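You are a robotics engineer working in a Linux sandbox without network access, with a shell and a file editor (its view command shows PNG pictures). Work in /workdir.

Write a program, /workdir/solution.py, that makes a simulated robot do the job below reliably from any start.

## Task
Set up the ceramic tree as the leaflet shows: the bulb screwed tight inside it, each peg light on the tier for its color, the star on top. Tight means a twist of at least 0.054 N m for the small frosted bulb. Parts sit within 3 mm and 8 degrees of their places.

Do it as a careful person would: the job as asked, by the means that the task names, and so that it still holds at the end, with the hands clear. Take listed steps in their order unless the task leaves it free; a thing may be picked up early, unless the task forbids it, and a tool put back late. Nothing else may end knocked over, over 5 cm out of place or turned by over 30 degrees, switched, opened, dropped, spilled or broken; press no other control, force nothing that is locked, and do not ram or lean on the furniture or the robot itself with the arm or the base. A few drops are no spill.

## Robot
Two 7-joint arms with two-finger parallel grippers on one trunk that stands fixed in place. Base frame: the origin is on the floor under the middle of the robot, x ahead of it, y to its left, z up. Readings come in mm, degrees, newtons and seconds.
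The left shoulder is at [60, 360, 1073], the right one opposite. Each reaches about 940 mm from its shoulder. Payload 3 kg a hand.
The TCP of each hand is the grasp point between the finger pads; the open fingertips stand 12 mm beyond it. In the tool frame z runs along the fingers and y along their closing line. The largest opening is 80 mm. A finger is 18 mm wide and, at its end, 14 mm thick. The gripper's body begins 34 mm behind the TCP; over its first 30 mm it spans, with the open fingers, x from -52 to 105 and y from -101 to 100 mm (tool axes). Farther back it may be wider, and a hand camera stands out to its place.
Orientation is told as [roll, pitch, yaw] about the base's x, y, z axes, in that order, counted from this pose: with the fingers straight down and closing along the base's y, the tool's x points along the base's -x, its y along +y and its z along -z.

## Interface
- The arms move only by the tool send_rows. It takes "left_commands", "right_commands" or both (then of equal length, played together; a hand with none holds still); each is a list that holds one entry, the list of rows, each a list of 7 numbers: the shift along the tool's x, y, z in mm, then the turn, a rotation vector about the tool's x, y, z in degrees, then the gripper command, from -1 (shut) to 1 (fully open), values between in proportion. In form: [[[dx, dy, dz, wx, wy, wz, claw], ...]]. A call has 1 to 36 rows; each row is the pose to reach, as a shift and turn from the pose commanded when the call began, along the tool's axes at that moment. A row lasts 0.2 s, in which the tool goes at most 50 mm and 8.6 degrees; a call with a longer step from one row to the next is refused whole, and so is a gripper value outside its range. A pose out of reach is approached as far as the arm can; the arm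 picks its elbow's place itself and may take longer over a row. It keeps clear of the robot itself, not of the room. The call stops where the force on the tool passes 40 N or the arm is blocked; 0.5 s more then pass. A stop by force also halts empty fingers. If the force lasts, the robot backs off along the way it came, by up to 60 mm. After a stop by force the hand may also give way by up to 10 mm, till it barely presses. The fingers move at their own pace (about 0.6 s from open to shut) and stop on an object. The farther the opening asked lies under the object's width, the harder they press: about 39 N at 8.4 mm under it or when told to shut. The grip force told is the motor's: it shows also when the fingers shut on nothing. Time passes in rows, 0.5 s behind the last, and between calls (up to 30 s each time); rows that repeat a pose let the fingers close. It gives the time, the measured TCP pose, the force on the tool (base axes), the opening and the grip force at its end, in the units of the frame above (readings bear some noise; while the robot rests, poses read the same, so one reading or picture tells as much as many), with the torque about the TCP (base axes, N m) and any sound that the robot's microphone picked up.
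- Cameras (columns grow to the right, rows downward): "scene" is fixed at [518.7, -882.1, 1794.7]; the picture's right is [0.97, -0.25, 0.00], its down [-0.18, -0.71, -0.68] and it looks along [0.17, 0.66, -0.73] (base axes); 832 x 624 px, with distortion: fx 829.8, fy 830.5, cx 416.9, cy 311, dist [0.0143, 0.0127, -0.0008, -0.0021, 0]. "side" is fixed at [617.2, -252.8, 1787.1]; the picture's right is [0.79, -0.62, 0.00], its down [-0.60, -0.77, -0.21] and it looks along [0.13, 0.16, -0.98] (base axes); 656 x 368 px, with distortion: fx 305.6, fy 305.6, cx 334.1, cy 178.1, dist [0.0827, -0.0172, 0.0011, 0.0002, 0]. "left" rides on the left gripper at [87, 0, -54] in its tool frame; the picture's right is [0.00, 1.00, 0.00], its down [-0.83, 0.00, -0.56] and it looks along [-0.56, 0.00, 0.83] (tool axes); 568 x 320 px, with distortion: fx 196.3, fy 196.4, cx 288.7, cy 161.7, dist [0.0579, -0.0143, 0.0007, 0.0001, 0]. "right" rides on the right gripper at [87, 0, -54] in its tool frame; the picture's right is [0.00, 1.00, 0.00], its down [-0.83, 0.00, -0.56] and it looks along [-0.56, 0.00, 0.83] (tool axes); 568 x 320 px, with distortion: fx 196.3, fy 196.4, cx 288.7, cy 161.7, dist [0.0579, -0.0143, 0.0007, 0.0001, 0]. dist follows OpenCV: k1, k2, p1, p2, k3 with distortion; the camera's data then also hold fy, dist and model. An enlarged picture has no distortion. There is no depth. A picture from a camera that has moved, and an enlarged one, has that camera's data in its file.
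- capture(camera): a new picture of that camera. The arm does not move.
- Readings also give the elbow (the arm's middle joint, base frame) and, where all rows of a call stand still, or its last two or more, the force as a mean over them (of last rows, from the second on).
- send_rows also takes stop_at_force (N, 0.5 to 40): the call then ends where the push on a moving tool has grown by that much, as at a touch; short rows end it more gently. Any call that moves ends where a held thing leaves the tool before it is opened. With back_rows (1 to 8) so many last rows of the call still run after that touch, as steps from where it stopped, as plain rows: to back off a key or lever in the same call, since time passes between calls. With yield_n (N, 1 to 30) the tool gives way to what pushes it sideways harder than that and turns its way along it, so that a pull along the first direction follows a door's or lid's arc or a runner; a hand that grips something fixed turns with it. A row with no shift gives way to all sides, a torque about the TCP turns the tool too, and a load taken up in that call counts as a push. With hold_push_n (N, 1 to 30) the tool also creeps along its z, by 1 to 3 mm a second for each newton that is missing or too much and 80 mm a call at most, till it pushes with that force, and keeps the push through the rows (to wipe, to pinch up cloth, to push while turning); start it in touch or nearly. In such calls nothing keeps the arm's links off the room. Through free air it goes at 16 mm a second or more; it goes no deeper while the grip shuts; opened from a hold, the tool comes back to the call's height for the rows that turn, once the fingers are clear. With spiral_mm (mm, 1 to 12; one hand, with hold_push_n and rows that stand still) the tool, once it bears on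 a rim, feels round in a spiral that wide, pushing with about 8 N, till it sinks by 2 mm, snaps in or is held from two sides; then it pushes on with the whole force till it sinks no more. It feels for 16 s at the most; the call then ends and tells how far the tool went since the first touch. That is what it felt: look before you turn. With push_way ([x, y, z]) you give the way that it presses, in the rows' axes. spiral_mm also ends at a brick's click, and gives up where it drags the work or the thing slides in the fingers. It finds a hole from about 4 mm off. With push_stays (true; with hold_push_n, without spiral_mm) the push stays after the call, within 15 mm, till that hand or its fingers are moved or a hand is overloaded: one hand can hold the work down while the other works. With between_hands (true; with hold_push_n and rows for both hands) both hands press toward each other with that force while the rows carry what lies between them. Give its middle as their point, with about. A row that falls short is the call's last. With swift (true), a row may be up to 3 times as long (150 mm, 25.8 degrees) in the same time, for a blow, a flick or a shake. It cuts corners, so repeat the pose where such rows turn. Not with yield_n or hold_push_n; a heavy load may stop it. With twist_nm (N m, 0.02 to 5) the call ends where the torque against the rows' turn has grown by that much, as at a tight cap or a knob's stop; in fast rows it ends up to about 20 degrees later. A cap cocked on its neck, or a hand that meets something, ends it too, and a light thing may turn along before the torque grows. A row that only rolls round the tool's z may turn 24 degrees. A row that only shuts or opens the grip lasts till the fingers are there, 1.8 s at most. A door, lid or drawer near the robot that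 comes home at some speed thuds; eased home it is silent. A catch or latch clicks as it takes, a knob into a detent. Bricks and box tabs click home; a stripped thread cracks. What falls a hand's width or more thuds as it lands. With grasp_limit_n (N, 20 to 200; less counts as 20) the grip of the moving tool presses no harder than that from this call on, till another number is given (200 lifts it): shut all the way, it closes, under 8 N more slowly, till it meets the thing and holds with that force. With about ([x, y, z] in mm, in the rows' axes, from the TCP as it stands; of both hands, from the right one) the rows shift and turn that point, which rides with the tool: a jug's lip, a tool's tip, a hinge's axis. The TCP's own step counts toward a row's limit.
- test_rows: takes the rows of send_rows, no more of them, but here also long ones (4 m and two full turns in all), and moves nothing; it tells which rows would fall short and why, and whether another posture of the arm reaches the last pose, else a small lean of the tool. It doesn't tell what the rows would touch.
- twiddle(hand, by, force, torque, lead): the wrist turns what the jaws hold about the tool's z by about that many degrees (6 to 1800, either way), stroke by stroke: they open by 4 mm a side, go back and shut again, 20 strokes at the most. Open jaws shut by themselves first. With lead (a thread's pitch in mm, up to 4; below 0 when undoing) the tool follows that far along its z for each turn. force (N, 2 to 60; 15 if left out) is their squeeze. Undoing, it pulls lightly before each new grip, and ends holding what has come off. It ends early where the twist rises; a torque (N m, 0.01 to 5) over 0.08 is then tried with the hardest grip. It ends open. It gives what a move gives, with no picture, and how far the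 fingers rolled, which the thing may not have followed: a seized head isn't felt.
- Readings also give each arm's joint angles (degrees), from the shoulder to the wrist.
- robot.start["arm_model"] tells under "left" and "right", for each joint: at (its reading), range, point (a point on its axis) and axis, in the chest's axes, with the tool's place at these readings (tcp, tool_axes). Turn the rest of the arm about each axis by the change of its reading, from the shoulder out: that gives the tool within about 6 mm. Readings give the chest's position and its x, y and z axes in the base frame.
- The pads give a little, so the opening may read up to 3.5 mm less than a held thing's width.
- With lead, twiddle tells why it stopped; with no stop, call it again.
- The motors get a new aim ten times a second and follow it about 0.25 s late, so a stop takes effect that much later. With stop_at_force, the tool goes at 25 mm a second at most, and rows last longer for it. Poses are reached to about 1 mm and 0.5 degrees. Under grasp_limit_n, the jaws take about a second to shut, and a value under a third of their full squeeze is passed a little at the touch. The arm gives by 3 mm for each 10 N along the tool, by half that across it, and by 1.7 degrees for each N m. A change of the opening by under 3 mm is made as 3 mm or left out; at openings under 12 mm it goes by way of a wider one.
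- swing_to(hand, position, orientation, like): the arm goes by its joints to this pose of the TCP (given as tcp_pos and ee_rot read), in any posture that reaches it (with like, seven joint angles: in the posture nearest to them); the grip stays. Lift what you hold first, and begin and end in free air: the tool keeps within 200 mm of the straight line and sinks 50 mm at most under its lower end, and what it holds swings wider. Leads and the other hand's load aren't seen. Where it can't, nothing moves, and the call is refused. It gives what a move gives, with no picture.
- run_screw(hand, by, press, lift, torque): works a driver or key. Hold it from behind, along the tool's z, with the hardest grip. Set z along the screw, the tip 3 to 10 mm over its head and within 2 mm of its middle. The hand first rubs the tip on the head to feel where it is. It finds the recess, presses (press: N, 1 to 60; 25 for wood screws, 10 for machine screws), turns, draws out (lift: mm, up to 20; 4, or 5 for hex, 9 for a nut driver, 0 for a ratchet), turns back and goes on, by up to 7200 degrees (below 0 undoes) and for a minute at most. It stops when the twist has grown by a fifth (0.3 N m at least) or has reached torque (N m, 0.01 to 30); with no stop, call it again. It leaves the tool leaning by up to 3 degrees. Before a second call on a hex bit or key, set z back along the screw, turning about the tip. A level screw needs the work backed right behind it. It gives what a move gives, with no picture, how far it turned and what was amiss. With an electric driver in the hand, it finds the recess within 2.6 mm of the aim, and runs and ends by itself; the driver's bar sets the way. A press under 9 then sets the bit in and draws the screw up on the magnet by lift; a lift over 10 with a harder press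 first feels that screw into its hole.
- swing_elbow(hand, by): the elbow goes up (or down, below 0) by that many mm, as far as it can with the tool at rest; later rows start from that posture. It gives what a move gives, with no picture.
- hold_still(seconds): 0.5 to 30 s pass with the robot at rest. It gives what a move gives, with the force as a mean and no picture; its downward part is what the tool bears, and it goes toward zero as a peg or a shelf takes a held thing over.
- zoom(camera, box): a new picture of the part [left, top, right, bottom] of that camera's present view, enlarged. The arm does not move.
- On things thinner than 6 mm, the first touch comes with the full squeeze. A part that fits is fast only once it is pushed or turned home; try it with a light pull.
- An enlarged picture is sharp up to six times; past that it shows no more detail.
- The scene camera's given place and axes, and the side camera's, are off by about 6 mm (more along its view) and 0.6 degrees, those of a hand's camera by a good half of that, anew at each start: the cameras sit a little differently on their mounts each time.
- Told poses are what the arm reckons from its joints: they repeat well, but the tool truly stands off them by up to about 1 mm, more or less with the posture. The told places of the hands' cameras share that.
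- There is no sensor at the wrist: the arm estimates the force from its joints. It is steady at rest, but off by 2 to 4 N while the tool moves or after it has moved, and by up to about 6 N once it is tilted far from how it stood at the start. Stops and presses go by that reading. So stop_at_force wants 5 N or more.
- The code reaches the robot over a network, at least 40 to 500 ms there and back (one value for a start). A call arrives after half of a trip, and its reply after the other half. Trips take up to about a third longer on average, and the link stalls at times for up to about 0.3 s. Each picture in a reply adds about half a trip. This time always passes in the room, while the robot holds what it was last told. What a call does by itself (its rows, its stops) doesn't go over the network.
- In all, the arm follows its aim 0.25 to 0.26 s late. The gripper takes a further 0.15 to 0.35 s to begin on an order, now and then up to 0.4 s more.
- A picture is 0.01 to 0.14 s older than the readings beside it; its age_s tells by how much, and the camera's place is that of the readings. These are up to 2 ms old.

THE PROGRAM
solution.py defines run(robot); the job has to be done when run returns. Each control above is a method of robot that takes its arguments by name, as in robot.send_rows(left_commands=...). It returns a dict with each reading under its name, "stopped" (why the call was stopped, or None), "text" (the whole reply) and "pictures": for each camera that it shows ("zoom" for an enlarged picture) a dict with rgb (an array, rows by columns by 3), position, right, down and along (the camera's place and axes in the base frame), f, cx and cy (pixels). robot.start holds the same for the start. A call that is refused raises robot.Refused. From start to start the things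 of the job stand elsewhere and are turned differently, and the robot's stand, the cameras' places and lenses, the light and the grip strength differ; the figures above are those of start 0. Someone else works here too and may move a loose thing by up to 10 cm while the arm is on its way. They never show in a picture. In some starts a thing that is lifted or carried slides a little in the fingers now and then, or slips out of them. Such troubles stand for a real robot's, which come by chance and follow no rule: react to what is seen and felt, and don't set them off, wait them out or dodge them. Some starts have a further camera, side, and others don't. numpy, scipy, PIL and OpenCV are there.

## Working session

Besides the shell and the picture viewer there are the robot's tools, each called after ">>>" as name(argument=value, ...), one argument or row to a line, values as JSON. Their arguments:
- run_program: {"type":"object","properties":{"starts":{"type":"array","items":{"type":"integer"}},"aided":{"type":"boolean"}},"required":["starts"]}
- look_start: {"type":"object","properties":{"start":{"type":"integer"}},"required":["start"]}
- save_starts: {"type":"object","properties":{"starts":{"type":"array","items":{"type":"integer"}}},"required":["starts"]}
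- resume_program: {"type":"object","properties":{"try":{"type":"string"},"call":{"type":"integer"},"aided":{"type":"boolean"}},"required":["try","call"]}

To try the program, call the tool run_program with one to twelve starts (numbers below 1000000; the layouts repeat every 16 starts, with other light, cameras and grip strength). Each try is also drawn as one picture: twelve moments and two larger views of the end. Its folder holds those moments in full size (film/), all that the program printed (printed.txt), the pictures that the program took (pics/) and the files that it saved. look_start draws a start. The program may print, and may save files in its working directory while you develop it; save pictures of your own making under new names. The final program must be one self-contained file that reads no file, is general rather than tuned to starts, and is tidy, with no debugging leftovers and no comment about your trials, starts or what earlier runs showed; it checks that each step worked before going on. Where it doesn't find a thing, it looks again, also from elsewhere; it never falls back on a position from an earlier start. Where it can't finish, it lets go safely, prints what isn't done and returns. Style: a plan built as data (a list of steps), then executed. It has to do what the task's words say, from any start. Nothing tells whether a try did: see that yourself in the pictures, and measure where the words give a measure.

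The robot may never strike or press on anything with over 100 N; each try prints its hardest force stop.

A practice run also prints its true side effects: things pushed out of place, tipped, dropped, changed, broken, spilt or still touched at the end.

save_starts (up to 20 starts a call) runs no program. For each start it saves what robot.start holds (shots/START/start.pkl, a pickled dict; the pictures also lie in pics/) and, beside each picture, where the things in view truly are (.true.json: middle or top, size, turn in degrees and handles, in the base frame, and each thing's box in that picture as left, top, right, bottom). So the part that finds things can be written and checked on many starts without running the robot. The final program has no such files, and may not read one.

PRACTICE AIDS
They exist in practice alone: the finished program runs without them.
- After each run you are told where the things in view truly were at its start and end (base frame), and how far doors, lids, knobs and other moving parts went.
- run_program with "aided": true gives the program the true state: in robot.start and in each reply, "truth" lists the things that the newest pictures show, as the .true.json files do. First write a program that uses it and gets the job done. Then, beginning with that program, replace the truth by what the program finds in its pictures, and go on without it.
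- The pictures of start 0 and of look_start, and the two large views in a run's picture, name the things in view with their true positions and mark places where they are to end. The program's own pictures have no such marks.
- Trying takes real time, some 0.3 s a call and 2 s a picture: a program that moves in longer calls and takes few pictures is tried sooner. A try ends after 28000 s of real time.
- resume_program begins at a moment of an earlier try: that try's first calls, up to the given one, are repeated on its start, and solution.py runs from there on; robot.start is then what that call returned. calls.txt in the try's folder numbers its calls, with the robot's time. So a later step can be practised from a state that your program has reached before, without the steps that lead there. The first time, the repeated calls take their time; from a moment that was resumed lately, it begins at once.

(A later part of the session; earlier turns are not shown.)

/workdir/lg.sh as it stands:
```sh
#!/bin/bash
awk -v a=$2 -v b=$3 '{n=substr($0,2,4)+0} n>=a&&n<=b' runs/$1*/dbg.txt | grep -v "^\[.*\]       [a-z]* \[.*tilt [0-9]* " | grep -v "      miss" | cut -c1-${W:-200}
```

```bash
cd /workdir; W=400 ./lg.sh 035_start4001 39 46 | cut -c1-400;  W=300 ./lg.sh 035_start4001 70 200 | grep -v " l \[" | grep -v "send_rows r \[ *[4-7]" | head -70 | cut -c1-250
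```

```text
[  39  206.5] MOVE right stand park up [899.4 -37.4 806.8] [   0.    50.  -174.7] -> [874.5 -39.7 806.8] [   0.    50.  -174.7] cost 3.18 skew 0.0 w 0
[  40  213.1]      send_rows r [804.2 -83.5 882.6] [  0.1  45.3 167.3] w 4.1 F [ 2.4 -1.3  0.1] Tz 0.26 J [  49   53  -35   90  -25    9 -109] E [ 289 -172 1210]   
[  41  215.5]      send_rows r [838.5 -43.4 859. ] [  -0.2   50.  -174.8] w 4.1 F [ 1.4 -1.9 -0.4] Tz 0.26 J [  38   61  -27   78  -31   -3 -119] E [ 328 -195 1160]   
[  42  215.5]   fit locate stand [42] q 0.96 moved [ 0.4  0.8 -1.6] turn [0.  0.  0.4] ERR [ 0.7  0.2 -0.9] tilt 0.0/0 yaw 8.9/-81.0
[  43  217.5]      send_rows r [881.2 -38.7 821.5] [  -0.2   50.  -174.8] w 4.1 F [ 0.4 -0.7 -1.8] Tz 0.21 J [  29   74  -18   56  -29    5 -126] E [ 356 -223 1085]   
[  44  217.5]   fit locate stand [42, 44] q 0.95 moved [-0.1  0.  -0.1] turn [0. 0. 0.] ERR [ 0.6  0.2 -1. ] tilt 0.0/0 yaw 8.9/-81.0
[  45  219.3]      send_rows r [896.9 -37.1 807.8] [   0.    49.7 -174.7] w 4.1 F [ 0.5 -0.8 -1.7] Tz 0.2 J [  26   82  -14   42  -27   11 -131] E [ 361 -237 1039]  stopped in row 6 (right hand): the force on the tool passed its limit at 40 N (the readings are from after the stop); the commanded pose is now the measured one 
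[  45  219.3] TROUBLE run:2326 | bring_stand:2172 | draw:2112 | pick:2411 | reach_for:1949 | move:2417 | move:1040 the right arm was held up
[  46  220.7]      send_rows r [896.9 -37.1 807.7] [   0.    49.8 -174.7] w 4.1 F [ 0.4 -0.8 -1.6] Tz 0.21 J [  26   82  -14   42  -27   11 -131] E [ 361 -237 1038]   
[  70  272.1] MOVE right stand park up [899.8 -47.9 807.1] [ -0.  -42.   20.4] -> [876.4 -56.6 807.1] [ -0.  -42.   20.4] cost 3.68 skew 0.0 w 0
[  71  277.1]      send_rows r [850.2 -66.6 867.2] [ -0.1 -42.   20.4] w 4.1 F [-0.1 -0.3 -1.9] Tz 0.1 J [ 32  59 -12  75  39   6 -28] E [ 333 -209 1169]   
[  72  277.1]   fit locate stand [72] q 0.95 moved [-0.2  0.2 -1.2] turn [ 0.   0.  -0.1] ERR [ 0.4  0.4 -0.5] tilt 0.0/0 yaw 8.8/-81.0
[  73  279.1]      send_rows r [884.5 -53.7 824.5] [ -0.1 -42.   20.4] w 4.1 F [ 0.8 -1.2 -0.7] Tz 0.15 J [ 31  73 -16  56  36  12 -21] E [ 350 -211 1089]   
[  74  279.1]   fit locate stand [72, 74] q 0.90 moved [-0.1 -0.1  0.2] turn [0. 0. 0.] ERR [ 0.3  0.3 -0.3] tilt 0.0/0 yaw 8.8/-81.0
[  75  281.3]      send_rows r [898.5 -47.9 807.7] [ -0.1 -41.9  20.4] w 4.1 F [-4.8 -3.7  2.9] Tz 0.2 J [ 30  82 -19  41  33  17 -14] E [ 355 -224 1038]   
[  76  282.3]      send_rows r [900.2 -47.5 807.8] [ -0.1 -42.   20.4] w 4.1 F [-6.9 -2.2  3.3] Tz 0.15 J [ 29  83 -19  39  32  18 -14] E [ 355 -226 1032]   
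[  77  286.1]      send_rows r [876.9 -56.2 781.9] [ -0.1 -42.   20.4] w 4.1 F [ 1.1 -0.3 -0.8] Tz 0.27 J [ 30  77 -14  54  36   9 -22] E [ 352 -214 1064] {'hold_push_n': 6, 'push_way': [0.6691306063588582, -0.0, 0.7431448254773942]}  
[  78  289.9]      send_rows r [826.7 -75.  841.8] [ -0.1 -42.   20.4] w 4.1 F [-0.3 -0.7 -1.4] Tz 0.18 J [ 29  57  -5  82  39   0 -32] E [ 335 -219 1177]   
[  79  289.9]   fit locate stand [79] q 1.00 moved [25.6  9.3 -0.2] turn [ 0.  0. -0.] ERR [ 0.4 -0.1 -0.5] tilt 0.0/0 yaw 8.8/-81.0
[  80  289.9] MOVE right stand park up [901.6 -47.2 805.9] [  0.  -42.   20.4] -> [878.2 -55.9 805.9] [  0.  -42.   20.4] cost 3.93 skew 0.0 w 0
[  81  292.2]      send_rows r [851.4 -66.  865.8] [  0.4 -42.2  20. ] w 4.1 F [-1.3 -1.2 -1.6] Tz 0.08 J [ 31  59 -10  75  37   6 -27] E [ 336 -213 1168]   
[  82  292.2]   fit locate stand [82] q 0.93 moved [ 0.2  0.1 -0.1] turn [ 0.  0. -0.] ERR [ 0.6 -0.  -0.6] tilt 0.0/0 yaw 8.8/-81.0
[  83  294.1]      send_rows r [886.3 -53.7 824.2] [  0.4 -42.2  20. ] w 4.1 F [ 1.  -0.6 -2.4] Tz 0.17 J [ 30  73 -14  55  34  12 -20] E [ 352 -214 1087]   
[  84  294.1]   fit locate stand [82, 84] q 0.92 moved [ 0.1 -0.   0. ] turn [ 0.  0. -0.] ERR [ 0.7 -0.  -0.6] tilt 0.0/0 yaw 8.7/-81.0
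[  85  296.4]   WORLD white tree stand [940. -33. 774.] -> [944. -32. 774.] tcp dist 56
[  85  296.4]      send_rows r [901.6 -47.4 807.5] [  0.3 -42.   20. ] w 4.1 F [-3.7 -2.5  3.7] Tz 0.16 J [ 28  84 -18  38  30  18 -12] E [ 356 -229 1028]   
[  86  297.4]      send_rows r [902.1 -47.2 807.5] [  0.3 -42.1  20. ] w 4.1 F [-4.6 -2.7  5.6] Tz 0.14 J [ 28  84 -18  37  30  19 -12] E [ 356 -230 1025]   
[  87  301.1]      send_rows r [878.8 -55.9 779.6] [ -0.2 -41.9  20.9] w 4.1 F [-0.7 -0.2 -1.7] Tz 0.2 J [ 29  78 -12  52  33  10 -21] E [ 353 -217 1059] {'hold_push_n': 6, 'push_way': [0.6691306063588582, -0.0, 0.7431448254773942]}  
[  88  304.9]      send_rows r [828.4 -73.9 839.7] [ -0.2 -41.9  20.9] w 4.1 F [ 0.7 -1.  -2.1] Tz 0.24 J [ 28  57  -5  81  36   0 -30] E [ 338 -221 1175]   
[  89  304.9]   fit locate stand [89] q 0.99 moved [24.7  9.4  0.1] turn [0. 0. 0.] ERR [-0.  -0.3 -0.4] tilt 0.0/0 yaw 8.8/-81.0
[  90  304.9] MOVE right stand park up [901.7 -47.  805.6] [   0.    50.  -159.6] -> [878.3 -55.7 805.6] [   0.    50.  -159.6] cost 5.35 skew 0.0 w 0
[  92  316.3]      send_rows r [844.5 -68.4 857.3] [  -0.    50.2 -159.9] w 4.1 F [ 1.9 -1.  -0.9] Tz 0.18 J [  14   61    0   71  -67   -5 -117] E [ 367 -286 1155]   
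[  93  316.3]   fit locate stand [93] q 0.97 moved [ 0.6  0.1 -0.6] turn [0. 0. 0.] ERR [ 0.6 -0.2 -1.1] tilt 0.0/0 yaw 8.8/-81.0
[  94  318.3]      send_rows r [884.7 -54.3 820.9] [  -0.1   50.2 -160. ] w 4.1 F [ 0.7 -0.5 -0.6] Tz 0.19 J [   8   76   16   52  -59    4 -138] E [ 380 -294 1070]   
[  95  318.3]   fit locate stand [93, 95] q 0.95 moved [-0.2 -0.1  0.1] turn [0. 0. 0.] ERR [ 0.4 -0.3 -1. ] tilt 0.0/0 yaw 8.8/-81.0
[  96  320.6]      send_rows r [902.1 -47.5 806.9] [  -0.1   50.  -159.8] w 4.1 F [-4.1 -4.4  2.1] Tz 0.31 J [   8   87   25   37  -53   10 -154] E [ 371 -279 1013]   
[  97  321.5]      send_rows r [902.6 -47.3 806.9] [  -0.1   50.  -159.8] w 4.1 F [-6.8 -4.2  4.3] Tz 0.26 J [   8   88   26   36  -52   11 -154] E [ 370 -278 1010]   
[  98  325.2]   WORLD blue peg light [658. -91. 769.] -> [647. -43. 756.] tcp dist 244
[  98  325.2]      send_rows r [888.3 -58.4 791.5] [   0.    50.8 -159.8] w 4.1 F [ 1.6 -1.1 -2. ] Tz 0.31 J [   8   83   17   46  -58    4 -142] E [ 377 -291 1034] {'hold_push_n': 6, 'push_way': [-0.766044443118978, -9.381338752702731e-17, 0.6427876
[  99  328.9]      send_rows r [830.5 -79.4 842.6] [   0.    51.  -159.8] w 4.1 F [ 0.3 -0.3 -1.4] Tz 0.26 J [  26   62  -20   73  -66  -16 -104] E [ 357 -250 1152]   
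[ 100  328.9]   fit locate stand [100] q 0.14 moved [3.5 0.8 0.2] turn [ 0.   0.  -4.1] ERR [-22.5  -9.2  -0.8] tilt 0.0/0 yaw 4.7/-81.0
[ 100  328.9]   fit locate stand [100] q 0.39 moved [22.6  8.1 -0.1] turn [ 0.   0.  -4.9] ERR [-3.4 -1.9 -1.1] tilt 0.0/0 yaw 3.9/-81.0
[ 100  328.9] TROUBLE run:2326 | bring_stand:2172 | draw:2118 | locate:1868 the stand part is not where it was
[ 101  330.7]      send_rows r [830.5 -79.5 842.6] [   0.    51.  -159.8] w 4.1 F [ 0.4 -0.5 -1.5] Tz 0.26 J [  26   62  -20   73  -66  -16 -104] E [ 357 -250 1152]   
[ 102  332.4]      send_rows r [805.3 -88.9 865.4] [   0.    51.  -159.8] w 4.1 F [ 1.4  1.4 -1.5] Tz -0.06 J [  36   58  -34   84  -58  -24 -103] E [ 334 -218 1180]   
[ 117  359.5] IDENTIFY True 16 table 750.6904541391787 4s
[ 117  359.5]       boards [(array([717.7, 214.9]), 178, array([144.7, 113.1])), (array([ 747.4, -221.2]), 180, array([109.,  85.]))]
[ 122  375.0]   fit locate bulb [120, 122] q 0.86 moved [-0.7  0.  -0.4] turn [ 0.1  0.  -0.1] ERR [ 0.  -0.4  0.7] tilt 100.1/100
[ 126  384.4]   fit locate blue [124, 126] q 0.93 moved [ 0.6  1.  -0.1] turn [-0.1  0.   0.6] ERR [-0.6 -1.   0.5] tilt 87.2/87
[ 129  396.7] MOVE right blue park lying [646.1 -44.4 764.5] [-0.   0.  79.5] -> [ 679.9 -442.4  764.3] [ 0.  -2.8 90. ] cost 2.30 skew 0 w 11.6
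[ 131  401.1]   fit locate blue [131] q 0.93 moved [ 0.1 -0.1  0. ] turn [-0.  -0.  -0.4] ERR [-0.4 -1.   0.7] tilt 87.2/87
[ 133  403.0]   fit locate blue [131, 133] q 0.91 moved [-0.1 -0.1  0. ] turn [ 0. -0. -0.] ERR [-0.5 -1.2  0.7] tilt 87.2/87
[ 145  433.5]   fit locate blue [143, 145] q 0.91 moved [ 0.1  1.1 -0.4] turn [-2.9  0.   0.2] ERR [-0.  -0.4  0.2] tilt 87.1/87
[ 146  433.5] MOVE right stand park up [892.4 -50.6 804.6] [ -0.  -42.   20.4] -> [869.  -59.3 804.6] [ -0.  -42.   20.4] cost 0.86 skew 0.0 w 0
[ 147  439.4]      send_rows r [842.8 -69.5 863.8] [ -0.1 -41.9  20.5] w 3.2 F [ 0.6 -0.2 -1.8] Tz 0.07 J [ 36  58 -16  76  50   7 -36] E [ 326 -197 1170]   
[ 148  439.4]   fit locate stand [148] q 0.92 moved [25.4  9.2 -1. ] turn [0.  0.  0.1] ERR [-0.6 -0.8 -0.3] tilt 0.0/0 yaw 8.9/-81.0
[ 148  439.4] REPLAN
[ 149  439.4] MOVE right stand park up [904.1 -46.5 805.8] [   0.    50.  -159.6] -> [880.7 -55.2 805.8] [   0.    50.  -159.6] cost 6.27 skew 0.0 w 0
[ 151  450.6]      send_rows r [847.2 -67.9 857. ] [  -0.1   50.  -159.9] w 3.2 F [ 0.7  0.3 -0.8] Tz 0.11 J [  18   60   -4   76  -44   -8 -137] E [ 362 -270 1158]   
[ 152  450.6]   fit locate stand [152] q 0.95 moved [ 1.4  0.8 -0.8] turn [ 0.  0. -0.] ERR [ 0.8 -0.  -1.1] tilt 0.0/0 yaw 8.9/-81.0
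[ 153  452.6]      send_rows r [887.2 -52.7 820.9] [  -0.1   50.  -159.9] w 3.2 F [-0.1 -0.5 -1.7] Tz 0.23 J [  13   75    8   54  -38    1 -151] E [ 376 -276 1075]   
[ 154  452.6]   fit locate stand [152, 154] q 0.93 moved [ 0.  -0.2  0.1] turn [ 0.  0. -0.] ERR [ 0.8 -0.2 -1. ] tilt 0.0/0 yaw 8.9/-81.0
[ 155  455.1]      send_rows r [906.2 -45.9 807.5] [  -0.1   50.2 -159.9] w 3.2 F [-0.1 -2.   3.2] Tz 0.27 J [  13   88   16   34  -34   10 -163] E [ 365 -266 1003]   
[ 156  456.1]      send_rows r [905.7 -45.9 807.4] [   0.3   50.3 -159. ] w 3.2 F [-0.8 -1.1  5.8] Tz 0.18 J [  13   88   17   34  -34    9 -164] E [ 365 -267 1004]   
[ 157  459.8]      send_rows r [881.4 -55.2 779. ] [   0.4   49.9 -159. ] w 3.2 F [0.9 1.  0. ] Tz -0.03 J [  13   81    7   50  -38    0 -151] E [ 374 -275 1041] {'hold_push_n': 6, 'push_way': [-0.7660444431189778, -9.381338752702727e-17, 0.64278760
[ 158  463.6]      send_rows r [824.4 -76.4 830.3] [   0.4   49.9 -159. ] w 3.2 F [ 1.2  0.4 -1.7] Tz 0.13 J [  24   60  -13   82  -39  -15 -136] E [ 355 -249 1159]   
[ 159  463.6]   fit locate stand [159] q 0.11 moved [0.2 0.7 1.8] turn [ 0.   0.  -3.7] ERR [-22.5  -8.2   0.8] tilt 0.0/0 yaw 5.2/-81.0
[ 159  463.6]   fit locate stand [159] q 1.00 moved [23.   8.4  0.9] turn [0.  0.  0.1] ERR [ 0.3 -0.5 -0.2] tilt 0.0/0 yaw 9.0/-81.0
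[ 160  463.6] MOVE right stand park up [905.1 -46.2 805.9] [   0.    50.  -159.6] -> [881.6 -54.9 805.9] [   0.    50.  -159.6] cost 6.37 skew 0.0 w 0
[ 161  465.9]      send_rows r [848.  -67.7 857.2] [  -0.1   49.8 -159.9] w 3.2 F [ 0.8 -1.5 -1.2] Tz 0.29 J [  17   60   -3   76  -42   -8 -138] E [ 362 -270 1158]   
[ 162  465.9]   fit locate stand [162] q 0.97 moved [ 0.4  0.4 -1. ] turn [ 0.  0. -0.] ERR [ 0.7 -0.1 -1.2] tilt 0.0/0 yaw 9.0/-81.0
[ 163  467.9]      send_rows r [887.7 -52.  820.6] [  -0.1   49.8 -159.9] w 3.2 F [-0.3 -0.1 -0.5] Tz 0.19 J [  12   76    9   54  -41    2 -150] E [ 376 -279 1072]   
[ 164  467.9]   fit locate stand [162, 164] q 0.97 moved [ 0.  -0.1 -0.2] turn [ 0.  0. -0.] ERR [ 0.7 -0.2 -1.3] tilt 0.0/0 yaw 9.0/-81.0
[ 165  470.2]      send_rows r [905.4 -45.8 807.4] [  -0.1   49.9 -159.9] w 3.2 F [-6.1 -2.8  5. ] Tz 0.3 J [  12   88   18   34  -36   10 -162] E [ 366 -267 1005]   
[ 166  471.1]      send_rows r [906.1 -45.6 807.6] [  -0.1   50.  -159.8] w 3.2 F [-8.1 -3.   6.8] Tz 0.25 J [  12   89   18   33  -36   10 -163] E [ 364 -266 1000]   
[ 167  474.9]      send_rows r [881.7 -54.8 775.6] [  -0.1   50.  -159.3] w 3.2 F [ 0.1  0.3 -0.8] Tz 0.12 J [  12   82    9   48  -41    0 -150] E [ 374 -278 1035] {'hold_push_n': 6, 'push_way': [-0.7660444431189779, -9.38133875270273e-17, 0.6427876
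[ 168  478.6]      send_rows r [824.6 -75.9 826.9] [  -0.1   50.  -159.3] w 3.2 F [ 1.5  0.8 -0.2] Tz 0.03 J [  24   61  -14   80  -41  -16 -132] E [ 356 -249 1155]   
[ 169  478.6]   fit locate stand [169] q 0.14 moved [3.9 2.3 1.7] turn [ 0.   0.  -6.3] ERR [-21.8  -7.6   0.3] tilt 0.0/0 yaw 2.7/-81.0
[ 169  478.6]   fit locate stand [169] q 0.41 moved [22.5  8.3  0. ] turn [ 0.  0. -5.] ERR [-3.3 -1.5 -1.3] tilt 0.0/0 yaw 3.9/-81.0
```

```bash
cd /workdir; ls; wc -l src/*; cat mk.sh; cat rs.sh; grep -n "pulling_grips" -A28 src/e_plan.py | head -80
```

```text
base.py
bench.py
d2.py
dbg.py
dump.py
ed.py
exp.py
exp_head.py
g1.py
g2.py
g3.py
g4.py
g5.py
g6.py
ik.py
lay.py
lg.sh
m2.py
m3.py
m4.py
mc.py
mc2.py
mc3.py
mc4.py
mc5.py
mc6.py
mk.sh
mkscenes.py
mock.py
mont.py
off.py
p1.py
p2.py
p3.py
p4.py
p5.py
p6.py
pics
pv.py
res.py
rs.sh
runs
rv.py
shots
solution.py
src
src_018
src_020b
src_023
src_024
src_030
src_032
st.py
start0
syn.py
syp.py
t1.py
t10.py
t11.py
t12.py
t13.py
t2.py
t20.py
t21.py
t22.py
t23.py
t24.py
t25.py
t26.py
t27.py
t28.py
t29.py
t3.py
t30.py
t31.py
t32.py
t33.py
t34.py
t35.py
t36.py
t37.py
t4.py
t40.py
t41.py
t42.py
t43.py
t44.py
t45.py
t46.py
t47.py
t48.py
t49.py
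t5.py
t50.py
t51.py
t52.py
t53.py
t54.py
t55.py
t56.py
t57.py
t58.py
t59.py
t6.py
t60.py
t61.py
t62.py
t63.py
t64.py
t65.py
t66.py
t67.py
t68.py
t69.py
t7.py
t70.py
t71.py
t72.py
t73.py
t74.py
t75.py
t75b.py
t76.py
t8.py
t9.py
tmp
tr.sh
uv.py
v0.py
x1.py
x2.py
   290 src/a_geometry.py
   317 src/b_vision.py
   266 src/c_search.py
   215 src/d_arms.py
   241 src/e_plan.py
   409 src/f_scene.py
   599 src/g_job.py
  2337 total
#!/bin/bash
cd /workdir; if [ "$1" = clean ]; then cat src/*.py > solution.py; else cat src/*.py dbg.py > solution.py; fi; wc -l solution.py
#!/bin/bash
# rs.sh RUN CALL TIGHT
cd /workdir; cat src/*.py dbg.py res.py > solution.py; echo "def run(robot): resume(robot, '$1', $2, ${3:-True})" >> solution.py
86:def pulling_grips():
87-    """Shut fingers on the near side of the stand's rim: hooked behind it or, for more reach, on top of it."""
88-    grips = []
89-    for lean, flipped in itertools.product((42, 50), (False, True)):
90-        lead = 9.5 * np.sin(np.radians(lean)) - 6.5 * np.cos(np.radians(lean))
91-        grips += [Grip(hold(lean, RIM_TOP + tip_depth(90 - lean) - sink, radius + lead, flipped=flipped), 0,
92-                       handicap, False, air=3) for radius, sink, handicap in ((29, 2.5, 0), (38, 0, 1), (42, 0, 2))]
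93-    return grips
94-
95-
96-@dataclass
97-class Handling:
98-    standing: list  # grips
99-    lying: list
100-    force: float
101-    lift: float     # how far it is raised before it is carried
102-    heights: tuple  # how far above its seat it is aimed, is checked for having gone in, and is let go
103-    speed: float
104-    round: bool = True
105-    sight: tuple = (25, STEM)   # the radius and the height of a ring round its seat that must be in the picture
106-
107-    def grips(self, upright, direct):
108-        grips = self.standing if upright else self.standing + self.lying
109-        return sorted((grip for grip in grips if grip.direct or not direct), key=lambda grip: grip.handicap)
110-
111-
112-PEG_HANDLING = Handling(standing_grips(11.6, 26.7, 7),
113-                        lying_grips(5.9, 39, [(21, 11.6), (13, 11.6), (29, 11.6)], (45, 53, 60)),
114-                        20, 46, (14.5, 6, 1.4), 30)
```

```bash
cd /workdir; cat src/f_scene.py
```

```text
# ------------------------------------------------------------------------------------------------ planning

COUNTS = {"star": 1, "bulb": 1, **{tier.colour: tier.holes for tier in TIERS[:3]}}
LOOKS = (80.0, 25.0)        # how far back from its grip a part is looked at
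LEAD_IN = [(0, 0, 32), (5, 26, 32), (10, 52, 32)]     # the way back from over a seat to where it is first looked at
RETREAT = 55.0
VANTAGE_LEANS = [(0, False), (20, False), (35, False), (25, True), (45, True)]
TIGHT = 3.5                 # the cost from which on a move leaves little room
STROKE = 25.0               # how far the shut fingers draw a part; one that rolls follows half as far


@dataclass(eq=False)
class Move:
    """A planned transfer; `spin` turns the part's frame as the grip needs it, and `goal` is for that frame."""
    hand: Hand
    part: Part
    grip: Grip
    spin: np.ndarray
    goal: np.ndarray
    base: Part
    cost: float

    @property
    def take(self):
        return self.part.pose @ self.spin @ self.grip.approach

    @property
    def give(self):
        return self.goal @ self.grip.tool

    @property
    def hover(self):
        return hover_over(self.part, self.base)


def hover_over(part, base):
    if base and part.base is base:
        return 5.0
    return HANDLING[part.kind].heights[0] if base else 12.0


class Scene:
    """What is known about the things on the table, and which moves that allows."""

    def __init__(self, hands):
        self.hands, self.parts, self.ground = hands, [], None

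    def one(self, kind):
        for part in self.parts:
            if part.kind == kind:
                return part
        raise Trouble(f"no {kind} is in sight")

    def loose(self, *kinds):
        return [part for part in self.parts if part.kind in kinds and part.base is None]

    def riders(self, part):
        return [rider for other in self.parts if other.base is part for rider in (other, *self.riders(other))]

    def set_pose(self, part, pose):
        for rider in self.riders(part):
            rider.pose = pose @ inv(part.pose) @ rider.pose
        part.pose = pose

    def level(self, height):
        """Sets the table's height, and lets the parts that are about there rest on it, on a board or in its holes."""
        self.ground.height = height
        for part in self.parts:
            standing = (0, BOARD_HIGH - STEM) if part.kind in PEG_COLOURS else (0,)
            for rise in standing if part.upright else (0, BOARD_LOW, BOARD_HIGH):
                if part.base is None and abs(height + rise - part.lowest()) < 4.4:
                    self.set_pose(part, shifted(part.pose, (height + rise - part.lowest()) * UP))

    @contextmanager
    def supposing(self, poses=(), without=()):
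        """For a while, some parts are elsewhere and others are gone."""
        before = [(part, part.pose) for part in self.parts]
        for part, pose in poses:
            self.set_pose(part, pose)
        self.parts = [part for part in self.parts if part not in without]
        try:
            yield
        finally:
            self.parts = [part for part, _ in before]
            for part, pose in before:
                part.pose = pose

    def space(self, carried=None):
        """The space among the parts; for a carried part, without it, what it bears and what it turns in."""
        gone = [carried, *self.riders(carried)] if carried else []
        if carried and carried.kind == "tree" and carried.base:
            gone += [carried.base, *self.riders(carried.base)]
        return Space(self.ground, [part for part in self.parts if part not in gone])

    def seats(self, kind, tight=True):
        """The part that takes one of this kind, and the poses in it that are still free.

        A peg's pose tells from which side the hand comes: from straight outside, or if `tight` also from farther round.
        """
        if kind == "bulb":
            return self.one("stand"), self.one("stand").pose @ frame(BULB_LOOSE * UP) @ SPINS
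        if kind == "tree":
            return self.one("stand"), self.one("stand").pose @ frame(TREE_SEAT * UP) @ SPINS[::2]
        tree, tier = self.one("tree"), next(tier for tier in TIERS if tier.colour == kind)
        taken = [place_of(inv(tree.pose) @ part.pose) for part in self.riders(tree)]
        feet = [foot for foot in tier.mouths() - STEM * UP if all(norm(foot - other) > 15 for other in taken)]
        if kind == "star":
            return tree, tree.pose @ frame(feet[0]) @ SPINS[::12]
        asides = range(-45, 46, 15) if tight else (-14, -7, 0, 7, 14)
        poses = [frame(foot, yaw=bearing(-foot) + aside) for foot in feet for aside in asides]
        return tree, tree.pose @ np.array(poses)

    def seat_near(self, part):
        """The free seat that a loose part may be in, to judge by where it is; None if there is none."""
        _, seats = self.seats(part.kind)
        gaps = norm(carry(seats, [part.shape.middle * UP])[:, 0] - part.middle, axis=1)
        return seats[np.argmin(gaps + apart(seats, part.pose)[1] / 1000)] if gaps.min() < 16 else None

    def footing(self, base):
        """The frame that a place to set a part down keeps to: the base's, or else the table's."""
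        return base.pose if base else frame(self.ground.height * UP)

    @staticmethod
    def pick_costs(space, hand, grip, kind, poses):
        lift = HANDLING[kind].lift
        stops = [(back, 0) for back in (80, 55, 30, 15, 0)] + [(0, lift / 2), (0, lift)]
        return space.cost(hand, grip, poses @ grip.approach, stops, load_balls(kind, inv(grip.tool)))

    @staticmethod
    def place_costs(space, hand, grip, kind, goals, hover):
        stops = [(RETREAT, 0), (RETREAT / 2, 0), (0, 0), (0, hover / 2), (0, hover)]
        if kind not in BIG_PARTS:
            stops += [np.add(stop, (0, hover, 0)) for stop in LEAD_IN]
        return space.cost(hand, grip, goals @ grip.tool, stops, load_balls(kind, inv(grip.tool)))

    def holds(self, part, direct=True):
        """Yields, the better grips first, each (hand, grip, poses, costs) with which the part can be picked up."""
        space = self.space(part)
        for grip in HANDLING[part.kind].grips(part.upright, direct):
            poses = equal_poses(part, levelled=not grip.direct)
            for hand in self.hands:
                costs = self.pick_costs(space, hand, grip, part.kind, poses)
                if np.isfinite(costs).any():
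                    yield hand, grip, poses[np.isfinite(costs)], costs[np.isfinite(costs)]

    def ready(self, part):
        """Whether the part can be picked up so that it can go straight to its seat."""
        return any(costs.min() < 2 for _, _, _, costs in self.holds(part))

    def can_hold(self, part, limit=np.inf):
        """Whether the part can be picked up in any way that costs less than the limit."""
        return any(grip.handicap + costs.min() < limit for _, grip, _, costs in self.holds(part, direct=False))

    def moves(self, part, goals, base=None):
        """The ways to bring a part to one of the goals, the best first."""
        space, found = self.space(part), []
        for hand, grip, poses, picks in self.holds(part, direct=base is not None):
            if found and grip.handicap > min(move.cost for move in found):
                break
            aims = goals @ levelling(part) if grip.levels else goals
            places = self.place_costs(space, hand, grip, part.kind, aims, hover_over(part, base))
            turns = hand.roll(poses @ grip.approach)[:, None] - hand.roll(aims @ grip.tool)
            costs = grip.handicap + picks[:, None] + places + np.abs(turns) / 500
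            for pick, place in zip(*np.unravel_index(np.argsort(costs, axis=None)[:3], costs.shape)):
                if np.isfinite(costs[pick, place]):
                    spin = inv(part.pose) @ poses[pick]
                    found.append(Move(hand, part, grip, spin, aims[place], base, costs[pick, place]))
        return sorted(found, key=lambda move: move.cost)

    def vantages(self, part):
        """Up to two (hand, tool pose) from which a small part is in plain sight, from different sides."""
        space, options = self.space(part), []
        for hand, (lean, flipped) in itertools.product(self.hands, VANTAGE_LEANS):
            tools = backed(frame(part.middle) @ SPINS[::2] @ hold(lean, 0, flipped=flipped), LOOKS[0])
            sight = balls_at(np.linspace(place_of(hand.mount), LOOKS[0] * UP, 14, endpoint=False), 2)
            ways = unit(part.middle - place_of(tools @ hand.mount))
            costs = space.cost(hand, hand.grip, tools, [(0, 0)], sight) + np.abs(elevation(ways) + 40) / 50
            options += [option for option in zip(costs, ways, itertools.repeat(hand), tools) if np.isfinite(option[0])]
        if not options:
            return []
        _, way, hand, tool = min(options, key=lambda option: option[0])
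        costs = [cost + 3 * abs(other_way @ way - 0.4) + 0.6 * (other is not hand)
                 for cost, other_way, other, _ in options]
        return [(hand, tool), options[np.argmin(costs)][2:]]

    def seat_moves(self, part, tight=True):
        base, seats = self.seats(part.kind, tight)
        return [move for move in self.moves(part, seats, base) if tight or move.cost < TIGHT]

    def way(self, move):
        """All stops of a move from where its hand is now; None if things are in the way."""
        hand, grip, part = move.hand, move.grip, move.part
        take, give = move.take, move.give
        lifted, aimed = backed(take, rise=lift_of(move)), first_aim(give, part.kind, move.hover)
        there = self.space().route(hand, grip, hand.tool, backed(take, LOOKS[0]))
        over = there and self.space(part).route(hand, grip, lifted, aimed, load_balls(part.kind, inv(grip.tool)))
        return over and [*there, take, lifted, *over, give, backed(give, RETREAT)]

    def best_turn(self, parts, tight):
        """A pose of the tree on its stand that lets one of these parts be set in, with many more seats in reach."""
        tree, kind = self.one("tree"), parts[0].kind
        usable = {(hand, grip) for part in parts for hand, grip, _, _ in itertools.islice(self.holds(part), 4)}

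        def merit(pose):
            with self.supposing([(tree, pose)]):
                space, (_, seats) = self.space(), self.seats(kind, tight)
                costs = np.min([self.place_costs(space, hand, grip, kind, seats, HANDLING[kind].heights[0])
                                for hand, grip in usable], axis=0)
                _, holes = np.unique(place_of(seats).round(), axis=0, return_inverse=True)
            return sum(max(0.0, 1 - costs[holes == hole].min() / 5) for hole in set(holes))

        poses = frame(place_of(tree.pose), yaw=yaw_of(tree.base.pose)) @ SPINS[::2]
        turns = np.abs(wrapped(yaw_of(poses) - yaw_of(tree.pose)))
        merits = np.array([merit(pose) if usable and turn > 15 else 0 for pose, turn in zip(poses, turns)])
        for k in [k for k in np.argsort(turns / 2000 - merits) if merits[k] > 0][:4]:
            with self.supposing([(tree, poses[k])]):
                if any(self.way(move) for part in parts for move in self.seat_moves(part, tight)[:3]):
                    return poses[k]
        return None

    def finished(self, site):
        """Supposes the stand at the site with the tree on it, unless they are there already."""
        stand, tree = self.one("stand"), self.one("tree")
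        there = tree.base and norm(place_of(tree.pose) - place_of(stand.pose)) < TREE_SEAT + 10
        return self.supposing([] if there else [(stand, frame(site)), (tree, frame(site + TREE_SEAT * UP))])

    def at_turn_of(self, part, site):
        """Supposes the stand and the tree where they will be when this small part's turn comes."""
        return self.supposing([(self.one("stand"), frame(site))]) if part.kind == "bulb" else self.finished(site)

    def stranded(self, site):
        """The small parts that could not be picked up any more when their turn comes, whichever others go first."""
        left, gone = [part for part in self.loose(*COUNTS) if part.kind != "star" or not part.upright], []
        while True:
            before = len(gone)
            for part in left:
                with self.at_turn_of(part, site), self.supposing(without=gone):
                    gone += [part] if self.ready(part) else []
            left = [part for part in left if part not in gone]
            if len(gone) == before:
                return left

    def screw_moves(self):
        """The ways to take the bulb from above with room to turn it, the best first."""
        bulb, found = self.one("bulb"), []
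        space, poses = self.space(bulb), frame(place_of(bulb.pose)) @ SPINS
        for hand in self.hands:
            costs = space.cost(hand, SCREW_GRIP, poses @ SCREW_GRIP.tool, [(80, 0), (40, 0), (0, 0), (-8, 0)])
            costs = np.max([np.roll(costs, step) for step in range(-1, 11)], axis=0)
            found += [Move(hand, bulb, SCREW_GRIP, inv(bulb.pose) @ pose, pose, None, cost)
                      for pose, cost in zip(poses, costs) if np.isfinite(cost)]
        return sorted(found, key=lambda move: move.cost)

    def suits(self, site):
        """Whether the whole job can be done with the stand at this site, once the small parts are out of the way."""
        stand, tree, bulb, star = (self.one(kind) for kind in ("stand", "tree", "bulb", "star"))
        with self.supposing(without=self.loose(*PEG_COLOURS)):
            with self.supposing([(stand, frame(site)), (bulb, frame(site + BULB_LOOSE * UP))]):
                if not (self.screw_moves() and self.moves(tree, self.seats("tree")[1], stand)):
                    return False
                with self.finished(site):
                    if not self.ready(star):
                        return False
            with self.supposing(without=[bulb]):
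                return bool(norm(site - place_of(stand.pose)) < 10 or self.moves(stand, frame(site) @ SPINS)
                            or self.pulling_moves())

    def spots(self, step):
        """Places all over the table, with their level distances from the shoulders."""
        spots = lattice((220, step), (480, step), (0, 1)) + [self.hands[0].shoulder[0] + 620, 0, self.ground.height]
        return spots, cdist(spots[:, :2], [hand.shoulder[:2] for hand in self.hands])

    def choose_site(self):
        """A place for the stand that both arms can work at, with as few small parts to clear away as can be."""
        stand, small = self.one("stand"), self.loose("bulb", *PEG_COLOURS)
        spots, reach = self.spots(10)
        spots[np.argmin(norm(spots - place_of(stand.pose), axis=1))] = place_of(stand.pose)
        good = (reach.min(1) < 765) & (reach.max(1) < 860) & (self.ground.inside(spots) > 80)
        spots, reach = spots[good], reach[good]
        with self.supposing(without=[stand, *self.riders(stand), *small]):
            room = self.space().room(spots)
        offsets = np.array([part.middle for part in small]).reshape(-1, 1, 3)[..., :2] - spots[:, :2]
        gaps = norm(offsets, axis=2)
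        cost = np.sum((gaps < 108) + 0.6 * ((gaps < 200) & (offsets[..., 0] > 20)), axis=0)
        cost += np.maximum(reach - 720, 0).sum(1) / 100 + np.maximum(90 - room, 0) / 20
        cost += norm(spots - place_of(stand.pose), axis=1) > 1
        for k in [k for k in np.argsort(cost) if room[k] > 71][:60]:
            if self.suits(spots[k]):
                return spots[k]
        raise Trouble("there is no room for the stand")

    def resting_places(self, hand):
        """Tool poses at which the held part rests as it did before: at free spots if it is small, and where it was."""
        tool, pose, _ = hand.source
        before, space = Part(hand.load.kind, pose), self.space(hand.load)
        spots, reach = self.spots(20)
        spots = spots[(space.room(spots) > 50) & (self.ground.inside(spots) > 60) & (reach.min(1) < 760)]
        if before.kind in BIG_PARTS or not len(spots):
            return [tool]
        rest = shifted(tool, -np.r_[before.middle[:2], before.lowest()])
        nearest = spots[np.argsort(norm(spots - place_of(hand.tool), axis=1))[:30]]
        tools = np.vstack([frame(spot) @ SPINS[::2] @ rest for spot in nearest])
        costs = space.cost(hand, hand.grip, tools, [(0, 2), (0, 40), (35, 2)]) + apart(tools, hand.tool)[1] / 90
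        return [*(tools[k] for k in np.argsort(costs)[:3] if np.isfinite(costs[k])), tool]

    def parking_moves(self, part, site, avoid=()):
        """The ways to set a small part down, as it stands or lies, where it will be ready for the tree."""
        able = {hand for hand, _, _, _ in self.holds(part, direct=False)}
        if not able:
            return []
        spots, reach = self.spots(20)
        reach = reach[:, [hand in able for hand in self.hands]].min(1)
        good = (reach < 790) & (norm(spots - site, axis=1) > 125)
        good &= self.ground.inside(spots) > (35 if part.upright else 60)
        spots, reach = spots[good], reach[good]
        room = self.space(part).room(spots)
        cost = norm(spots - part.middle, axis=1) / 200 + np.maximum(60 - room, 0) / 15 + np.maximum(reach - 720, 0) / 50
        for place in (part.middle, *part.past, *avoid):
            cost += np.maximum(110 - norm(spots - place, axis=1), 0) / 20
        face = 0 if HANDLING[part.kind].round else np.copysign(90, part.pose[2, 1])
        rest = np.eye(4) if part.upright else frame(pitch=90) @ frame(-part.shape.middle * UP, yaw=face)
        rest = shifted(rest, -lowest_point(rest, part.shape.balls) * UP)
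        order = [k for k in np.argsort(cost) if room[k] > 32]
        for k in order[:15] + order[15:190:5]:
            goals = frame(spots[k]) @ SPINS @ rest
            with self.at_turn_of(part, site):
                space = self.space(part)
                later = np.min([self.pick_costs(space, hand, grip, part.kind, goals) for hand in self.hands
                                for grip in HANDLING[part.kind].grips(part.upright, True)], axis=0)
            later = np.max([np.roll(later, turn) for turn in (-1, 0, 1)], axis=0)
            moves = self.moves(part, goals[later < 1.6]) if later.min() < 1.6 else []
            if moves:
                return moves
        return []

    def drawing_moves(self, part, hands, grips, track):
        """The ways to press shut fingers on a part and draw them along a track of its poses."""
        space, spin = self.space(part), inv(part.pose) @ track[0]
        moves = [Move(hand, part, grip, spin, track[-1], None,
                      grip.handicap + space.cost(hand, grip, track @ grip.tool, [(80, 0), (40, 0), (0, -1)]).max())
                 for hand, grip in itertools.product(hands, grips)]
        return [move for move in moves if np.isfinite(move.cost)]

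    def slides_freely(self, part, track):
        """For each pose of a track, whether the part gets there on the table and without meeting anything."""
        free = self.space(part).ball_gaps(shifted(track, 2 * UP), part.shape.balls) > 0
        return np.logical_and.accumulate(free & (self.ground.inside(place_of(track)) > 20))

    def rolling_moves(self, part):
        """The ways to roll a lying round part toward a place where it can be picked up."""
        if part.upright or not HANDLING[part.kind].round:
            return []
        pose, found = equal_poses(part, levelled=True)[0], []
        for stroke in np.outer((-STROKE, STROKE), pose[:3, 1]):
            track = np.array([shifted(pose, share * stroke) for share in (0.15, 0.5, 0.85, 1.15)])
            steps = self.slides_freely(part, track[1:]).sum()
            with self.supposing([(part, track[steps])]):
                helps = steps and self.can_hold(part)
            found += self.drawing_moves(part, self.hands, rolling_grips(part.shape), track) if helps else []
        return sorted(found, key=lambda move: move.cost)

    def pulling_moves(self):
        """The ways to pull the stand nearer by its rim, if it is at the end of both arms' reach."""
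        stand, found = self.one("stand"), []
        lines = [(place_of(stand.pose) - hand.shoulder) * [1, 1, 0] for hand in self.hands]
        if norm(lines, axis=1).min() < 850:
            return []
        for (hand, line), turn, aside in itertools.product(zip(self.hands, lines), (0, -15, 15), (0, -25, 25)):
            pose = frame(place_of(stand.pose), yaw=bearing(line) + turn)
            stroke = carry(frame(yaw=turn + aside), -STROKE * unit(line))
            track = np.array([shifted(pose, share * stroke) for share in (0, 0.5, 1)])
            if self.slides_freely(stand, track[1:]).all():
                moves = self.drawing_moves(stand, [hand], pulling_grips(), track)
                found += [replace(move, cost=move.cost + abs(aside) / 20) for move in moves]
        return sorted(found, key=lambda move: move.cost)

    def unmounting_moves(self, parts, site, origin):
        """The ways to set the tree aside, where it first stood or on the bare table, so that a part can be parked."""
        tree = self.one("tree")
        spots, reach = self.spots(20)
        spots = spots[(self.space(tree).room(spots) > 95) & (self.ground.inside(spots) > 60) & (reach.min(1) < 760)]
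        spots = spots[norm(spots - site, axis=1) > 200]
        for spot in [origin, *spots[np.argsort(-cdist(spots, [parts[0].middle])[:, 0])[::8][:4]]]:
            with self.supposing([(tree, frame(spot))]):
                clear = all(norm((part.middle - spot)[:2]) > 75 for part in self.loose(*COUNTS))
                helps = clear and any(self.parking_moves(part, site) for part in parts)
            moves = self.moves(tree, frame(spot) @ SPINS[::2]) if helps else []
            if moves:
                return moves
        return []


def load_balls(kind, grasp):
    """The balls of a held part in the tool's frame."""
    return Part(kind, grasp).balls()


def lift_of(move):
    if move.part.base:
        return move.hover if move.base else HANDLING[move.part.kind].heights[0]
    return HANDLING[move.part.kind].lift


def first_aim(give, kind, hover):
    """Where the carrying ends: over the goal for the big parts, with a view of it for the small ones."""
    over = backed(give, rise=hover)
    return over if kind in BIG_PARTS else backed(over, *LEAD_IN[-1])
```

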